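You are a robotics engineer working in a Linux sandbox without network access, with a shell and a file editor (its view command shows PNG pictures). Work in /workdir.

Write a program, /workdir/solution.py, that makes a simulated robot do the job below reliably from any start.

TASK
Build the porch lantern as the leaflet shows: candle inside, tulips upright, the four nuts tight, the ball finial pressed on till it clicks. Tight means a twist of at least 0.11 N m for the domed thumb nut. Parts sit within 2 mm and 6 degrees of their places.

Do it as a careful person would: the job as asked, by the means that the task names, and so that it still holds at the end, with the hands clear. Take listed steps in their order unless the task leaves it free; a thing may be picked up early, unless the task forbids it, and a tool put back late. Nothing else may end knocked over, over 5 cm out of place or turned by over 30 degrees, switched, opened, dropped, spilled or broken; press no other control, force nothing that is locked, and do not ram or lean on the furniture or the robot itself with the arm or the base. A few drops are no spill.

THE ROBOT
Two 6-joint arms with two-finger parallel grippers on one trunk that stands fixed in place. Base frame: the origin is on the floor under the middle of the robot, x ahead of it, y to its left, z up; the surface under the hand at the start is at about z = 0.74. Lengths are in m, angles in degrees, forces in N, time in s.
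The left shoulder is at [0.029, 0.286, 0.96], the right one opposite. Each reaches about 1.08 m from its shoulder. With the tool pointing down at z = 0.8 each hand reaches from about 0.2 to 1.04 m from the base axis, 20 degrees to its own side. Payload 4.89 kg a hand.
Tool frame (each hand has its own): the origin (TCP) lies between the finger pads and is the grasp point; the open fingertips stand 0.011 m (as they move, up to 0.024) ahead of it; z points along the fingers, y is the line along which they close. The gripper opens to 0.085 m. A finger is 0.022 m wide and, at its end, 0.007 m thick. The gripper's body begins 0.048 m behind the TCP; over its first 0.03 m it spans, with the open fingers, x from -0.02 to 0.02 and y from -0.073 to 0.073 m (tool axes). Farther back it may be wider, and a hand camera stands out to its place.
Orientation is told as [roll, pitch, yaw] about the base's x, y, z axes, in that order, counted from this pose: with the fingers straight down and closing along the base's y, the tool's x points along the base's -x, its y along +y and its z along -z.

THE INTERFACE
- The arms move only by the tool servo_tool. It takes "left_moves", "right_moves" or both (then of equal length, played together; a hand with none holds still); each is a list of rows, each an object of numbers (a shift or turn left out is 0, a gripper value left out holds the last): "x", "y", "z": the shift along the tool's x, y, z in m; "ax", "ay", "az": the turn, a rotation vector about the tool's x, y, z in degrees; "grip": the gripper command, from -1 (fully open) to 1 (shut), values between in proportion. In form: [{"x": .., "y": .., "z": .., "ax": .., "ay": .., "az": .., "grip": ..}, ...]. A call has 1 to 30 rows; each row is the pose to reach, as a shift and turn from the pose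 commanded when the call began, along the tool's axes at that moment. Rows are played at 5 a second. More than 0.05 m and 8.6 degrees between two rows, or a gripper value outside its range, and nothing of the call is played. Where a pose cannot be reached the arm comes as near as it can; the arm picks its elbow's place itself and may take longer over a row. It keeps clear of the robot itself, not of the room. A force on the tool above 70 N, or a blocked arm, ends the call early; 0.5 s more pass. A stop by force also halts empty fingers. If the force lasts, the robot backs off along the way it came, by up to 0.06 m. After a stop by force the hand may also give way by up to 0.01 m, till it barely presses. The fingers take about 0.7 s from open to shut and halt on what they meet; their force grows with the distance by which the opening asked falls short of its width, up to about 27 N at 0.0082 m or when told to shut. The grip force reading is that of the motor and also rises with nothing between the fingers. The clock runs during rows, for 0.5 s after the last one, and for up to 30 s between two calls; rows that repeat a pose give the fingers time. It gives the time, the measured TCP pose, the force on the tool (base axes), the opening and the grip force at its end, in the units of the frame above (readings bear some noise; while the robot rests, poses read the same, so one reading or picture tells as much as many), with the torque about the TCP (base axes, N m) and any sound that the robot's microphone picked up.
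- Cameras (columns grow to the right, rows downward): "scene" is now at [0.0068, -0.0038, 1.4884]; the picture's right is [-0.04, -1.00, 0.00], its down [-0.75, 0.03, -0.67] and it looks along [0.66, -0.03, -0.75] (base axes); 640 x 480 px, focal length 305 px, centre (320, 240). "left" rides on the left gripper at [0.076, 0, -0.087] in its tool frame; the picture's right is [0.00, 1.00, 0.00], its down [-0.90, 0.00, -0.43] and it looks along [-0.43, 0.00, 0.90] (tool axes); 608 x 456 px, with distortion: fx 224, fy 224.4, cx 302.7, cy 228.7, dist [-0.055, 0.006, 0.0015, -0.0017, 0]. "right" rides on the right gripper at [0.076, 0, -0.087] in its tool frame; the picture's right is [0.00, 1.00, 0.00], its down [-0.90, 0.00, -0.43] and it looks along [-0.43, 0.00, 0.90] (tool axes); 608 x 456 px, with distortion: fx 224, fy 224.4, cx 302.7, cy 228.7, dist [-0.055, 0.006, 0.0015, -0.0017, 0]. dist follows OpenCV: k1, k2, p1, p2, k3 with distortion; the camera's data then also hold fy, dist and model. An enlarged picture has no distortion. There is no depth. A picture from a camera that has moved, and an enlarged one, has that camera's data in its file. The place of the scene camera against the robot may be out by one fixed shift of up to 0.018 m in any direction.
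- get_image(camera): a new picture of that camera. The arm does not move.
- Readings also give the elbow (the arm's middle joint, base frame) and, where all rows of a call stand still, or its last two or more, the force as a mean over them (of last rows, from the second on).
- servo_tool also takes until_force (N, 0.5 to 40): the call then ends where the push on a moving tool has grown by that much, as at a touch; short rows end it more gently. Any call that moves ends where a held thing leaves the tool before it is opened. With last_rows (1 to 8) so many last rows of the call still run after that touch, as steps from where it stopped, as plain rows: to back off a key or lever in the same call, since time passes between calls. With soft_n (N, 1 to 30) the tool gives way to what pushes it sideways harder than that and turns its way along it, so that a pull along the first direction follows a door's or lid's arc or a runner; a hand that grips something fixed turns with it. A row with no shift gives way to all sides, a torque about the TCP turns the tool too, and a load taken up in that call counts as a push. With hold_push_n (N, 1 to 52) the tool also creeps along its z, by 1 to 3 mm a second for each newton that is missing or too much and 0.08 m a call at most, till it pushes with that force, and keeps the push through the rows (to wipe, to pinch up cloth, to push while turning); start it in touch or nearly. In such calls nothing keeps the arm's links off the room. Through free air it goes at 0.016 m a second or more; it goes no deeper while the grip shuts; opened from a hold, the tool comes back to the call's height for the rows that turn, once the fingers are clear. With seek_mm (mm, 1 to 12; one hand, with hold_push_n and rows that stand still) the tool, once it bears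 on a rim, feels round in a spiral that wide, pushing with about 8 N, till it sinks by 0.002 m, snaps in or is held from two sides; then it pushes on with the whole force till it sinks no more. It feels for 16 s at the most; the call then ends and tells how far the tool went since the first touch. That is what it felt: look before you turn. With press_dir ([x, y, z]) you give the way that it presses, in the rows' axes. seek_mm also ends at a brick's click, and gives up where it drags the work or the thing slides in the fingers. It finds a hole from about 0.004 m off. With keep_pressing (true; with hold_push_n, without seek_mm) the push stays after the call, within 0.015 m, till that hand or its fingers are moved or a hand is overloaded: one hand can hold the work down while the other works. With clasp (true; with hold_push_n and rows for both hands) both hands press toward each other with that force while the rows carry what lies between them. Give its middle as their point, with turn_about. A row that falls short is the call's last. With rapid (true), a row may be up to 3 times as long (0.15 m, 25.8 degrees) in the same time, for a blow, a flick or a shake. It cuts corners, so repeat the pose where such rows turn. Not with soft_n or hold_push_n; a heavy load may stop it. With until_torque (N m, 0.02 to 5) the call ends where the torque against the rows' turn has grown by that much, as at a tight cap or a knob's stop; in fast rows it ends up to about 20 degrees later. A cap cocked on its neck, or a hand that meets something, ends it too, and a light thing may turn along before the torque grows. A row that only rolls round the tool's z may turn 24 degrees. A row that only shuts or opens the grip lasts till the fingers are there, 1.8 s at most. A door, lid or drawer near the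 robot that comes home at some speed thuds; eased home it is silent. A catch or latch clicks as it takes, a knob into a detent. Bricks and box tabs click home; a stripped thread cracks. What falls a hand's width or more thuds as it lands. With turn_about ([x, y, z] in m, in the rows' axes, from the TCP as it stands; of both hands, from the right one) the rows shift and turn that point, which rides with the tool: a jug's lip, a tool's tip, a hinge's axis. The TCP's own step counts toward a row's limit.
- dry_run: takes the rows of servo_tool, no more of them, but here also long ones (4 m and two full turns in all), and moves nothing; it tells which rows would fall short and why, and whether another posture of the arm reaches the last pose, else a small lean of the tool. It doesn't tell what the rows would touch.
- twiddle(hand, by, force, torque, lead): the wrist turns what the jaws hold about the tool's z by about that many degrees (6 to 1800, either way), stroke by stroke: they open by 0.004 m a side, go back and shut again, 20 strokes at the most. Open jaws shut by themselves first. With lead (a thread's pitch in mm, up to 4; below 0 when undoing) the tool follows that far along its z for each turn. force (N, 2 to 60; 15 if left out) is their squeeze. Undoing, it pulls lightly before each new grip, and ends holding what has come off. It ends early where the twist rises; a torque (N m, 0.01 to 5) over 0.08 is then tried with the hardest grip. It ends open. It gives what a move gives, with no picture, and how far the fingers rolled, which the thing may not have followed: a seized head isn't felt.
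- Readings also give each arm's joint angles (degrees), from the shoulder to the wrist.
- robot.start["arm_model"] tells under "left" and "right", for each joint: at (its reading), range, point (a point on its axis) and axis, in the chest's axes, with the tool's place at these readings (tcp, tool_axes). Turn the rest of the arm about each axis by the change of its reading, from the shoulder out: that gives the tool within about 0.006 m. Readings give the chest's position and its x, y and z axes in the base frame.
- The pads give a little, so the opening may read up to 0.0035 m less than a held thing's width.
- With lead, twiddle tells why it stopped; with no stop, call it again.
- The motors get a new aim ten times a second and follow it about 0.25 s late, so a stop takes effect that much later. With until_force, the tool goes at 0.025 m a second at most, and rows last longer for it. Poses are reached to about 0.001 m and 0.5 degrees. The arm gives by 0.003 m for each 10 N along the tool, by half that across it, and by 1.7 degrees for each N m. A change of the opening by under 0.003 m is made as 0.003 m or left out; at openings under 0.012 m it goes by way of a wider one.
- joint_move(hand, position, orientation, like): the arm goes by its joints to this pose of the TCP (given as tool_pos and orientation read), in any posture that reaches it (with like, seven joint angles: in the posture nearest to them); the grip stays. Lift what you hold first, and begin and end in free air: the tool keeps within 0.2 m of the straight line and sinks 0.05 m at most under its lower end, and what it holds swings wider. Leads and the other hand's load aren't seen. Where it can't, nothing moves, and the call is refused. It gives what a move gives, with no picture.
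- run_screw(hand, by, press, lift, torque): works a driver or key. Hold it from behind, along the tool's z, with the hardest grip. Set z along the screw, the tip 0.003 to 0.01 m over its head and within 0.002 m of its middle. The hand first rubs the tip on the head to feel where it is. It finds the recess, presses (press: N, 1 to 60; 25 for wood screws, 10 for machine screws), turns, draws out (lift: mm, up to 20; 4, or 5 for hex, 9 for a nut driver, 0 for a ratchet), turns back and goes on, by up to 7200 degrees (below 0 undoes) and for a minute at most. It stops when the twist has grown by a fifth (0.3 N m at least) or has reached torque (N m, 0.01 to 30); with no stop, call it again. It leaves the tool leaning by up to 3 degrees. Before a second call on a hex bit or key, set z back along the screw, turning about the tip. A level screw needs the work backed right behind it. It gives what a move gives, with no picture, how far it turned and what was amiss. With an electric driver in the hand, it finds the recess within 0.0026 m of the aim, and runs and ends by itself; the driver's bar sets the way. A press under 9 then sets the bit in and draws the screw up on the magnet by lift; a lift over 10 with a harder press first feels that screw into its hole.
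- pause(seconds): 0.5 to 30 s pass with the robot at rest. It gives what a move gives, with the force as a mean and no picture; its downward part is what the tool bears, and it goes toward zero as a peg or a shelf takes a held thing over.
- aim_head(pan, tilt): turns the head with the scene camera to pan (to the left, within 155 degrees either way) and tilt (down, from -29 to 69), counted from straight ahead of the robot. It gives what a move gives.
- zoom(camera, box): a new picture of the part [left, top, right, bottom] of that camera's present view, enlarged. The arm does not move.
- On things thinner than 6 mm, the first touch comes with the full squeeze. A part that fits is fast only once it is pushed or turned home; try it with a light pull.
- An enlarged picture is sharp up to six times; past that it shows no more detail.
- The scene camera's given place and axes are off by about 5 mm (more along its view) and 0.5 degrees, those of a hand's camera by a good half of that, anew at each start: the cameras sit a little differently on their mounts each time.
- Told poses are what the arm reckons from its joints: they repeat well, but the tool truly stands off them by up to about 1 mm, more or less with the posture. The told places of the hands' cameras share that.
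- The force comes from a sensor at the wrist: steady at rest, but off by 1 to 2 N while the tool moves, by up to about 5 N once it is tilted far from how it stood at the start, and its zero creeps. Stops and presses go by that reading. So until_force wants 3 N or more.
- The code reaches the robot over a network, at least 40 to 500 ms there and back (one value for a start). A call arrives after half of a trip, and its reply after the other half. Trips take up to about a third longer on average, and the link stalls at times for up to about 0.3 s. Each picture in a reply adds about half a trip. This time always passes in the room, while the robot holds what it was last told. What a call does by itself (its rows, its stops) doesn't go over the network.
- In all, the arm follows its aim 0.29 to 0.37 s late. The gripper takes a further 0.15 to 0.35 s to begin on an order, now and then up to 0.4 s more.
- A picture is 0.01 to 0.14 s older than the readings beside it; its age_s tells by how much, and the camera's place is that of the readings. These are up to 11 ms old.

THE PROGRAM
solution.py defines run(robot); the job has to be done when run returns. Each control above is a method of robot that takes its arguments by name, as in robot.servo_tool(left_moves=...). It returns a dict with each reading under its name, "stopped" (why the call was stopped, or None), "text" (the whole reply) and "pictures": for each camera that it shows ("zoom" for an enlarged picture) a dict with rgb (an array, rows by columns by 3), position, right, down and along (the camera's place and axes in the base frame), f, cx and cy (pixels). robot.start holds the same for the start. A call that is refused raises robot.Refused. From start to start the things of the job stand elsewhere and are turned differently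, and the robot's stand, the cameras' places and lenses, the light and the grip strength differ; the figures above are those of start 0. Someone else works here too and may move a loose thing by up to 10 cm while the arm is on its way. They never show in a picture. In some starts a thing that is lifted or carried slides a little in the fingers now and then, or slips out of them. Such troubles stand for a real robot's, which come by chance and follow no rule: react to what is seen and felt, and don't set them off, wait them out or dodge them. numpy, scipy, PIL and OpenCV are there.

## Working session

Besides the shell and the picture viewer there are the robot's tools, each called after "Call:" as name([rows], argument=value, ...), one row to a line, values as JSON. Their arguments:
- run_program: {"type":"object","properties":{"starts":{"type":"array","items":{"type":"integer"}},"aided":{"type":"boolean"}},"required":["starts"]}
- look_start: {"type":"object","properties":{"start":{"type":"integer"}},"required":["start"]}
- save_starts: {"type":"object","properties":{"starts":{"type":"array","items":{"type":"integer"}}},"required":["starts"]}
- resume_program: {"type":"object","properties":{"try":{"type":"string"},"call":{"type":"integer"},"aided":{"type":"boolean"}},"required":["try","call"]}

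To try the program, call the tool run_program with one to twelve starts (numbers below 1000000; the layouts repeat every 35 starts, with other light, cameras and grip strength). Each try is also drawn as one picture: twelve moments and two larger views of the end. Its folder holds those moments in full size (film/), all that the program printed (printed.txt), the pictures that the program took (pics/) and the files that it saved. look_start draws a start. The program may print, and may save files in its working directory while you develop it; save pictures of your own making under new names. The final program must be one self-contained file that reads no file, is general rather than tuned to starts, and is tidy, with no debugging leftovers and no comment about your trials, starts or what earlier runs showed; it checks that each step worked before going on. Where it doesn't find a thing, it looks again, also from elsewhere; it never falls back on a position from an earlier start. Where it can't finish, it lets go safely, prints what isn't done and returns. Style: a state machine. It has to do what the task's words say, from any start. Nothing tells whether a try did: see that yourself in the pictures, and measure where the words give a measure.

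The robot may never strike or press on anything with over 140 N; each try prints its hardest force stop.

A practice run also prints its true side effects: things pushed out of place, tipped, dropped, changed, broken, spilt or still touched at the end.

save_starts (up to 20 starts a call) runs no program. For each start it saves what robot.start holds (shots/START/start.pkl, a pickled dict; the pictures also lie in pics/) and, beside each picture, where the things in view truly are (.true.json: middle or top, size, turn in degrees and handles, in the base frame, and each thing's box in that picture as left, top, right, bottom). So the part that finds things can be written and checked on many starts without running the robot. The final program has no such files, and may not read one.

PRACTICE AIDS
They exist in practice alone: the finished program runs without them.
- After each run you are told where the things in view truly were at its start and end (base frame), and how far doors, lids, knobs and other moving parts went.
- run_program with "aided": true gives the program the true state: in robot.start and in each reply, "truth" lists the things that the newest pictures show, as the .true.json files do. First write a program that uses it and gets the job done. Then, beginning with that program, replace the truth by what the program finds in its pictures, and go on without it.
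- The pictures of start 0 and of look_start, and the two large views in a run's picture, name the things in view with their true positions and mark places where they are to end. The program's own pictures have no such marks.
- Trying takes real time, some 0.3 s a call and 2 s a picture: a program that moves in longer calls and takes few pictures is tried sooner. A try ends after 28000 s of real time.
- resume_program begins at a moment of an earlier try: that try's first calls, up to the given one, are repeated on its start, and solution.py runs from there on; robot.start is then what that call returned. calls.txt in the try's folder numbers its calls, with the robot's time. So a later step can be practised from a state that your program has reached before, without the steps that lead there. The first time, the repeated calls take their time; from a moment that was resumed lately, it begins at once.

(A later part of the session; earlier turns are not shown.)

```bash
cd /workdir; cat runs/011_start22/printed.txt
```

```text
moved 1.8 [ 0.  -0.5 -0.2  0.   0.   0. ] [-0.2  0.7  0.8]
   pause 2.9 [-0.1 -0.3 -0.3  0.   0.   0. ] [-0.1  0.2  0.5]
   pause 4.1 [-0.1 -0.3 -0.3  0.   0.   0. ] [0.  0.3 0.3]
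   pause 5.2 [-0.1 -0.3 -0.3  0.   0.   0. ] [0.1 0.5 0.7]
   image 5.2 [-0.1 -0.3 -0.3  0.   0.   0. ] [0.1 0.5 0.7]
   still 6.5 [-0.1 -0.3 -0.3  0.   0.   0. ] [-0.4  0.3  0.3]
   again 7.7 [-0.1 -0.3 -0.3  0.   0.   0. ] [0.  0.2 0.6]
moved 9.4 [0.  0.6 0.7 0.  0.  0. ] [-0.8 -0.3 -0.1]
   pause 10.5 [0.1 0.6 0.5 0.  0.  0. ] [-0.6 -0.2  0.1]
   pause 11.6 [0.1 0.6 0.6 0.  0.  0. ] [-0.7 -0.1 -0.5]
   pause 12.7 [0.1 0.6 0.6 0.  0.  0. ] [-0.9 -0.1  0. ]
   image 12.7 [0.1 0.6 0.6 0.  0.  0. ] [-0.9 -0.1  0. ]
   still 14.0 [0.1 0.6 0.5 0.  0.  0. ] [-0.9 -0.5 -0.5]
   again 15.2 [ 0.  -0.2 -0.5  0.   0.   0. ] [-0.8  0.   0. ]
moved 16.3 [0.1 0.2 0.3 0.  0.  0. ] [-0.9 -0.1 -0.3]
   pause 17.4 [0.1 0.1 0.4 0.  0.  0. ] [-0.5 -0.2 -0.1]
   pause 18.5 [0.1 0.1 0.4 0.  0.  0. ] [-0.8 -0.2  0. ]
   pause 19.6 [0.1 0.1 0.4 0.  0.  0. ] [-0.7 -0.2 -0.7]
   image 19.6 [0.1 0.1 0.4 0.  0.  0. ] [-0.7 -0.2 -0.7]
   still 20.9 [0.1 0.1 0.4 0.  0.  0. ] [-0.8  0.  -0.1]
   again 22.1 [0.1 0.1 0.4 0.  0.  0. ] [-0.9  0.  -0.2]
moved 23.2 [-0.3  0.2 -0.2  0.   0.   0. ] [-0.5  0.   0. ]
   pause 24.3 [-0.2  0.1 -0.3  0.   0.   0. ] [-0.8  0.1  0. ]
   pause 25.4 [-0.2  0.1 -0.3  0.   0.   0. ] [-0.5  0.1 -0.2]
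   pause 26.5 [-0.2  0.1 -0.3  0.   0.   0. ] [-0.5  0.  -0.4]
   image 26.5 [-0.2  0.1 -0.3  0.   0.   0. ] [-0.5  0.  -0.4]
   still 27.8 [-0.2  0.1 -0.3  0.   0.   0. ] [-0.7  0.4 -0.1]
   again 28.9 [-0.2  0.1 -0.3  0.   0.   0. ] [-0.2  0.1  0.2]
moved 30.1 [ 0.7   0.1  -0.19  0.    0.    0.  ] [-0.6  0.1  0.2]
   pause 31.2 [ 0.7  -0.   -0.19  0.    0.    0.  ] [-0.5 -0.2 -0.1]
   pause 32.2 [ 0.7  -0.   -0.19  0.    0.    0.  ] [-0.4  0.   0.3]
   pause 33.3 [ 0.7  -0.   -0.19  0.    0.    0.  ] [-0.7  0.   0.1]
   image 33.3 [ 0.7  -0.   -0.19  0.    0.    0.  ] [-0.7  0.   0.1]
   still 34.6 [ 0.7  -0.   -0.19  0.    0.    0.  ] [-0.7  0.4  0.2]
   again 35.8 [-0.21  0.1   0.9   0.    0.    0.  ] [-0.5  0.3  0. ]
moved 38.5 [-0.12 -0.19 -0.1   0.1   0.   -0.1 ] [-0.1 -0.1  0.2]
   pause 39.6 [-0.12 -0.19  0.    0.1   0.   -0.1 ] [-0.7 -0.1  0. ]
   pause 40.7 [-0.12 -0.19  0.    0.1   0.   -0.1 ] [-0.3 -0.5  0.4]
   pause 41.8 [-0.12 -0.19  0.    0.1   0.   -0.1 ] [-0.2  0.2  0.3]
   image 41.8 [-0.12 -0.19  0.    0.1   0.   -0.1 ] [-0.2  0.2  0.3]
   still 43.1 [-0.12 -0.19  0.    0.1   0.   -0.1 ] [-0.3 -0.1  0.6]
   again 44.4 [-0.12 -0.19  0.    0.1   0.   -0.1 ] [0.  0.  0.1]
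time: 44.4
left_tool_pos: [0.5312, 0.0784, 1.0222]
left_orientation: [-0.1, 0.0, -59.9]
left_ft_force: [0.0, 0.0, 0.1]
left_torque: [-0.01, 0.0, -0.02]
left_opening: 0.0851
left_grip_force: 0.0
left_joint angles: [22.6, 12.3, 0.0, 94.1, 106.3, 89.9, -37.3]
left_elbow: [0.1409, 0.379, 1.3751]
right_tool_pos: [0.6665, -0.3946, 1.0028]
right_orientation: [0.0, 0.0, 0.0]
right_ft_force: [-0.1, 0.1, 0.3]
right_torque: [0.0, -0.02, 0.0]
right_opening: 0.0851
right_grip_force: 0.1
right_joint angles: [-10.4, 16.4, 0.0, 91.9, 108.3, 90.0, -10.3]
right_elbow: [0.179, -0.4349, 1.3679]
left joints allow a turn about the tool's z of: [130.0, -210.0]
chest position: [-0.0, 0.0, 0.96]
chest axes: [[1.0, 0.0, 0.0], [0.0, 1.0, 0.0], [0.0, 0.0, 1.0]]
head pan, tilt: [-6.2, 50.3]
50 50.4 46.1 0.1
   50.4
20 20.5 49.0 0.1
   20.5
5 4.4 51.6 0.0
   4.4
0 0.0 54.2 19.5
   0.0
30 29.9 56.9 0.1
   29.9
```

```bash
cd /workdir && wc -l src/*.py dev/*.py && cat build.sh
```

```text
    15 src/0_head.py
   158 src/a_geometry.py
   223 src/b_shapes.py
   343 src/c_vision.py
   288 src/d_arm.py
   281 src/e_bench.py
   176 src/f_station.py
   197 src/g_plan.py
   151 src/h_job.py
    14 dev/cal1.py
    26 dev/col.py
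    56 dev/devlib.py
    84 dev/dims.py
    30 dev/e1.py
    26 dev/e2.py
    35 dev/e3.py
    16 dev/e4.py
    14 dev/e5.py
     7 dev/e6.py
     2 dev/e7.py
    12 dev/e8.py
    58 dev/explib.py
    29 dev/fx.py
    11 dev/off.py
    28 dev/t1.py
    15 dev/t2.py
    18 dev/t3.py
    27 dev/t4.py
    10 dev/t5.py
  2350 total
#!/bin/bash
# build.sh [dev driver]: joins src (and a dev driver) into solution.py
cd /workdir; python3 - "$@" <<'P'
import sys,glob
parts=[open(f).read().strip('\n') for f in sorted(glob.glob('src/*.py'))+sys.argv[1:]]
open('solution.py','w').write('\n\n\n'.join(parts)+'\n')
P
python3 -c "import ast;ast.parse(open('/workdir/solution.py').read())"
```

```bash
cd /workdir && cat src/0_head.py src/a_geometry.py src/b_shapes.py
```

```text
"""Builds the porch lantern. Lengths are in mm and angles in degrees, except at the robot's interface."""

import itertools
import math
from dataclasses import dataclass, field
from functools import cached_property, lru_cache

import cv2
import numpy as np
from scipy.spatial import ConvexHull
from scipy.spatial.transform import Rotation


def log(text):
    print(text)
# ---------------------------------------------------------------- geometry (mm, degrees)

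X, Y, Z = np.eye(3)


def turn(axis, angle=1.0):
    """Rotation matrix for a turn about an axis, by the angle times the axis' length."""
    return cv2.Rodrigues(np.radians(np.asarray(axis, float) * angle))[0]


def pose(place=(0, 0, 0), axes=None):
    out = np.eye(4)
    out[:3, 3] = place
    if axes is not None:
        out[:3, :3] = axes
    return out


def level(x, y, z, yaw=0.0):
    return pose((x, y, z), turn(Z, yaw))


def inverse(T):
    return pose(-T[:3, :3].T @ T[:3, 3], T[:3, :3].T)


def apply(T, points):
    return np.asarray(points, float) @ T[:3, :3].T + T[:3, 3]


def shifted(T, shift):
    return pose(T[:3, 3] + shift, T[:3, :3])


def moved(T, x=0.0, y=0.0, z=0.0):
    """The pose shifted along its own axes."""
    return T @ pose((x, y, z))


def unit(v):
    v = np.asarray(v, float)
    return v / np.sqrt((v * v).sum(axis=-1, keepdims=True) + 1e-24)


def norm(v):
    return math.hypot(*v)


def cross(a, b):
    return np.array([a[1] * b[2] - a[2] * b[1], a[2] * b[0] - a[0] * b[2], a[0] * b[1] - a[1] * b[0]], float)


def rotvec(R):
    return Rotation.from_matrix(R).as_rotvec(degrees=True)


def angle_between(a, b):
    return math.degrees(math.atan2(norm(cross(a, b)), np.dot(a, b)))


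def signed_angle(a, b, axis):
    """The turn about a unit axis that brings a in line with b."""
    return math.degrees(math.atan2(cross(a, b) @ axis, a @ b - (a @ axis) * (b @ axis)))


def yaw_of(T):
    return float(np.degrees(np.arctan2(T[1, 0], T[0, 0])))


def wrap(angle, period=360.0):
    return (angle + period / 2) % period - period / 2


def swing(a, b):
    """The smallest rotation that takes direction a to direction b."""
    axis = cross(a, b)
    if norm(axis) < 1e-9:
        axis = cross(a, X if abs(unit(a)[0]) < 0.9 else Y)
    return turn(axis, angle_between(a, b) / norm(axis))


def blend(A, B, share):
    step = rotvec(B[:3, :3] @ A[:3, :3].T)
    return pose(A[:3, 3] + share * (B[:3, 3] - A[:3, 3]), turn(step, share) @ A[:3, :3])


def gap(A, B):
    """Distance and angle between two poses."""
    return norm(A[:3, 3] - B[:3, 3]), norm(rotvec(A[:3, :3].T @ B[:3, :3]))


def rectangle(hx, hy, z, centre=(0, 0)):
    return np.array([(centre[0] + sx * hx, centre[1] + sy * hy, z)
                     for sx, sy in ((1, 1), (-1, 1), (-1, -1), (1, -1))], float)


def circle(r, z, centre=(0, 0), count=16):
    a = np.arange(count) * 2 * np.pi / count
    return np.c_[centre[0] + r * np.cos(a), centre[1] + r * np.sin(a), np.full(count, float(z))]


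class Solid:
    """A convex body."""

    def __init__(self, corners):
        self.corners = np.asarray(corners, float)
        planes = ConvexHull(self.corners).equations
        self.planes = planes[np.unique(planes.round(5), axis=0, return_index=True)[1]]

    def distance(self, points):
        """Distance of points from the body: exact over its faces, too small near its edges."""
        return (points @ self.planes[:, :3].T + self.planes[:, 3]).max(axis=-1)

    def hides(self, points, eye, grow):
        """Which points the body, grown by a margin, hides from the eye."""
        start = points @ self.planes[:, :3].T + self.planes[:, 3] - grow
        slope = (eye - points) @ self.planes[:, :3].T
        slope[np.abs(slope) < 1e-9] = 1e-9
        cross = -start / slope
        enter = np.where(slope < 0, cross, 0).max(axis=1)
        leave = np.where(slope > 0, cross, 1).min(axis=1)
        return np.maximum(enter, 0) < np.minimum(leave, 1)


def box(xs, ys, zs):
    return Solid([(x, y, z) for x in xs for y in ys for z in zs])


class Bodies:
    """Convex bodies put in their places, for measuring clearances; with a sweep, all the space that they pass through."""

    def __init__(self, placed, sweep=None):
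        self.items = [(apply(T, s.corners), s.planes[:, :3] @ T[:3, :3].T, T[:3, :3].T)
                      for solids, T in placed for s in solids]
        if sweep is not None:
            self.items = [(np.concatenate([corners, corners + sweep]), faces, np.concatenate([axes, [unit(sweep)]]))
                          for corners, faces, axes in self.items]
        self.low = np.array([c.min(axis=0) for c, _, _ in self.items]).reshape(-1, 3)
        self.high = np.array([c.max(axis=0) for c, _, _ in self.items]).reshape(-1, 3)

    def clearance(self, other, enough, least=-np.inf):
        """The smallest gap to the other bodies (negative in overlap), told up to `enough`."""
        rough = np.maximum(self.low[:, None] - other.high, other.low - self.high[:, None]).max(axis=2)
        best = enough
        for flat in np.argsort(rough, axis=None):
            i, j = divmod(flat, len(other.items))
            if rough[i, j] >= best or best < least:
                break
            (a, a_faces, a_axes), (b, b_faces, b_axes) = self.items[i], other.items[j]
            p, q = a_axes[:, None], np.concatenate([b_axes, a_axes[3:]])
            across = (p[..., (1, 2, 0)] * q[:, (2, 0, 1)] - p[..., (2, 0, 1)] * q[:, (1, 2, 0)]).reshape(-1, 3)
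            across = across[(across * across).sum(axis=1) > 0.002]
            axes = np.concatenate([a_faces, b_faces, unit(across), [unit(a.mean(axis=0) - b.mean(axis=0))]]).T
            on_a, on_b = a @ axes, b @ axes
            apart = np.maximum(on_a.min(axis=0) - on_b.max(axis=0), on_b.min(axis=0) - on_a.max(axis=0))
            best = min(best, max(apart.max(), rough[i, j]))
        return best

# ---------------------------------------------------------------- the parts of the kit

class Shape:
    """Edges, outlines and convex bodies of a part; its origin is the middle of its foot, z is up."""

    def __init__(self, name, colour, spin, shade=1.0):
        self.name = name
        self.colour = colour
        self.spin = spin        # the turn about z after which it looks the same; 0 if round
        self.shade = shade      # how much a change of brightness counts as an edge
        self.points, self.tangents = np.zeros((0, 3)), np.zeros((0, 3))
        self.flanks, self.balls, self.solids = [], [], []

    def edge(self, points, tangents):
        self.points = np.r_[self.points, points]
        self.tangents = np.r_[self.tangents, np.broadcast_to(unit(tangents), points.shape)]

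    def line(self, a, b, step):
        a, b = np.array(a, float), np.array(b, float)
        count = max(1, round(norm(b - a) / step))
        self.edge(a + np.outer((np.arange(count) + 0.5) / count, b - a), b - a)

    def loop(self, corners, step):
        for a, b in zip(corners, np.roll(corners, -1, axis=0)):
            self.line(a, b, step)

    def struts(self, lower, upper, step):
        for a, b in zip(lower, upper):
            self.line(a, b, step)

    def ring(self, r, z, count, centre=(0, 0)):
        self.edge(circle(r, z, centre, count), np.cross(Z, circle(1, 0, count=count)))

    def drum(self, r0, z0, r1, z1, count, centre=(0, 0)):
        """A cylinder or cone: a body with `count` samples on each side of its outline."""
        share = (np.arange(count) + 0.5) / max(count, 1)
        for s in share:
            self.flanks.append((*centre, r0 + s * (r1 - r0), z0 + s * (z1 - z0), r1 - r0, z1 - z0))
        self.solids.append(Solid(np.r_[circle(r0, z0, centre), circle(r1, z1, centre)]))

    def ball(self, r, z):
        self.balls.append((r, z))
        rings = [circle(r * np.cos(a), z + r * np.sin(a), count=10) for a in np.radians([-75, -38, 0, 38, 75])]
        self.solids.append(Solid(np.concatenate(rings)))

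    def samples(self, eye):
        """Points and tangents on all edges and on the outline as seen from the eye."""
        points, tangents = [self.points], [self.tangents]
        if self.flanks:
            cx, cy, r, z, dr, dz = np.array(self.flanks).T
            reach = np.maximum(np.hypot(eye[0] - cx, eye[1] - cy), 1e-6)
            cosine = (r + dr / dz * (eye[2] - z)) / reach
            for side in (-1, 1):
                a = np.arctan2(eye[1] - cy, eye[0] - cx) + side * np.arccos(np.clip(cosine, -1, 1))
                seen = np.abs(cosine) < 0.98
                points.append(np.c_[cx + r * np.cos(a), cy + r * np.sin(a), z][seen])
                tangents.append(unit(np.c_[dr * np.cos(a), dr * np.sin(a), dz])[seen])
        for r, z in self.balls:
            ray = eye - z * Z
            axes, ring = swing(Z, ray), circle(1, 0, count=36)
            near = r * r / norm(ray)
            points.append(z * Z + (ring * np.sqrt(r * r - near * near) + near * Z) @ axes.T)
            tangents.append(np.cross(Z, ring) @ axes.T)
        return np.concatenate(points), np.concatenate(tangents)

    def add(self, other, T):
        """Takes in another part that stands upright at T."""
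        self.edge(apply(T, other.points), other.tangents @ T[:3, :3].T)
        for cx, cy, r, z, dr, dz in other.flanks:
            self.flanks.append((*apply(T, (cx, cy, 0))[:2], r, z + T[2, 3], dr, dz))
        self.solids += [Solid(apply(T, solid.corners)) for solid in other.solids]

    @cached_property
    def filling(self):
        """Points spread through the part's volume."""
        low, high = self.corners.min(axis=0), self.corners.max(axis=0)
        points = low + (high - low) * (np.outer(np.arange(1, 2000), (0.8191725, 0.6710436, 0.5497005)) % 1)
        return points[np.min([solid.distance(points) for solid in self.solids], axis=0) < -0.5][:60]

    @cached_property
    def corners(self):
        return np.concatenate([solid.corners for solid in self.solids])

    @cached_property
    def middle(self):
        return (self.corners.min(axis=0) + self.corners.max(axis=0)) / 2

    @cached_property
    def radius(self):
        return float(np.linalg.norm(self.corners - self.middle, axis=1).max())


MAT_HALF, MAT_THICKNESS = (154.5, 380.0), 8.0
RODS = rectangle(50, 50, 0)[:, :2]
PLATE, RECESS, ROD_TOP = 21.2, 3.0, 158.0
POST_LENGTH, PANEL_HEIGHT, FRAME_THICKNESS = 120.0, 116.0, 10.0


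def make_base():
    s = Shape("base", "wood", 90)
    s.loop(rectangle(67, 67, PLATE), 5)
    s.loop(rectangle(67, 67, 3), 10)
    s.ring(22.85, PLATE, 28)
    s.solids.append(box((-67, 67), (-67, 67), (0, PLATE)))
    for rod in RODS:
        s.loop(rectangle(11.55, 11.55, PLATE, rod), 8)
        s.drum(2.25, PLATE, 2.25, ROD_TOP - 12, 12, rod)
        s.drum(2.4, ROD_TOP - 12, 2.4, ROD_TOP - 1, 4, rod)
    return s


def make_holder():
    s = Shape("holder", "brass", 0, shade=0.5)
    s.ring(21.9, 17.7, 48)
    s.ring(20.3, 17.7, 24)
    s.ring(21.9, 0.7, 48)
    s.drum(21.9, 0, 21.9, 17.7, 5)
    return s


def make_candle():
    s = Shape("candle", "wax", 0)
    s.ring(19, 1, 40)
    s.ring(19, 43, 40)
    s.ring(17.1, 45, 24)
    s.drum(19, 1, 19, 43, 12)
    s.drum(19, 43, 17.1, 45, 0)
    s.drum(3.6, 45, 3, 63, 0)
    return s


def make_post():
    """Its grooves open toward -x and -y."""
    s = Shape("post", "walnut", 360)
    h, g, d = 10.85, 3.0, 6.0
    section = np.array([(h, h), (-h, h), (-h, g), (-d, g), (-d, -g), (-h, -g), (-h, -h),
                        (-g, -h), (-g, -d), (g, -d), (g, -h), (h, -h)])
    s.loop(np.c_[section, np.full(len(section), POST_LENGTH)], 1.7)
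    s.loop(np.c_[section, np.full(len(section), 0.4)], 2.7)
    s.ring(2.85, POST_LENGTH, 12)
    s.struts(rectangle(h, h, 0), rectangle(h, h, POST_LENGTH), 7)
    s.solids.append(box((-h, h), (-h, h), (0.4, POST_LENGTH)))
    return s


def make_panel():
    """Its faces look along y."""
    s = Shape("panel", "wood", 180)
    s.loop(rectangle(43.5, 2.6, PANEL_HEIGHT), 3)
    s.loop(rectangle(43.5, 2.6, 0), 6)
    s.struts(rectangle(43.5, 2.6, 0), rectangle(43.5, 2.6, PANEL_HEIGHT), 7)
    s.solids.append(box((-43.5, 43.5), (-2.6, 2.6), (0, PANEL_HEIGHT)))
    return s


def make_frame():
    s = Shape("frame", "wood", 90)
    s.loop(rectangle(67, 67, FRAME_THICKNESS), 5)
    s.loop(rectangle(32, 32, FRAME_THICKNESS), 5)
    s.loop(rectangle(67, 67, 0), 10)
    s.loop(rectangle(32, 32, 0), 10)
    for rod in RODS:
        s.ring(3.0, FRAME_THICKNESS, 10, rod)
    for side in ((32, 67), (-67, -32)):
        s.solids += [box(side, (-67, 67), (0, FRAME_THICKNESS)), box((-67, 67), side, (0, FRAME_THICKNESS))]
    return s


def make_nut():
    s = Shape("nut", "brass", 0, shade=0.25)
    s.ring(8.1, 0, 32)
    s.ring(8.1, 14.5, 16)
    s.ring(5.9, 18.9, 28)
    s.drum(8.1, 0, 8.1, 14.5, 12)
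    s.drum(7.3, 14.5, 5.9, 18.9, 4)
    return s


def make_roof():
    s = Shape("roof", "green", 90)
    s.loop(rectangle(38.9, 38.9, 8), 4)
    s.loop(rectangle(38.9, 38.9, 12.2), 4)
    s.struts(rectangle(38.9, 38.9, 12.2), rectangle(10.9, 10.9, 39.2), 6)
    s.ring(8.95, 53.2, 24)
    s.drum(8.95, 39.2, 8.95, 53.2, 5)
    s.drum(2.75, 53.2, 2.75, 62, 4)
    s.solids.append(Solid(np.r_[rectangle(38.9, 38.9, 8), rectangle(38.9, 38.9, 12.2), rectangle(10.9, 10.9, 39.2)]))
    s.solids.append(box((-31.3, 31.3), (-31.3, 31.3), (0, 8)))
    return s


def make_finial():
    s = Shape("finial", "brass", 0, shade=0.25)
    s.ring(8.2, 0, 32)
    s.ring(8.2, 9.7, 16)
    s.drum(8.2, 0, 8.2, 9.7, 8)
    s.ball(10.3, 18.4)
    return s


def make_mat():
    """Its origin is the middle of its top."""
    s = Shape("mat", "blue", 180, shade=0.3)
    s.loop(rectangle(*MAT_HALF, 0), 12)
    s.solids.append(box((-MAT_HALF[0], MAT_HALF[0]), (-MAT_HALF[1], MAT_HALF[1]), (-MAT_THICKNESS, 0)))
    return s


def make_leaflet():
    """A tent card; its origin is the middle of its front edge."""
    s = Shape("leaflet", "paper", 360)
    face = np.array([(0, 210, 0), (140, 210, 262), (140, -210, 262), (0, -210, 0)], float)
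    s.loop(face, 12)
    s.solids.append(Solid(np.r_[face, face + 6 * X]))
    return s


MAT, LEAFLET = make_mat(), make_leaflet()
PANEL_RACK = [box((-36, 36), (-12, -3), (0, 16)), box((-36, 36), (3, 12), (0, 16))]
FRAME_RESTS = [box((-58, -42), (-42, 42), (-12, 0)), box((42, 58), (-42, 42), (-12, 0))]
BASE, HOLDER, CANDLE, POST, PANEL = make_base(), make_holder(), make_candle(), make_post(), make_panel()
FRAME, NUT, ROOF, FINIAL = make_frame(), make_nut(), make_roof(), make_finial()
```

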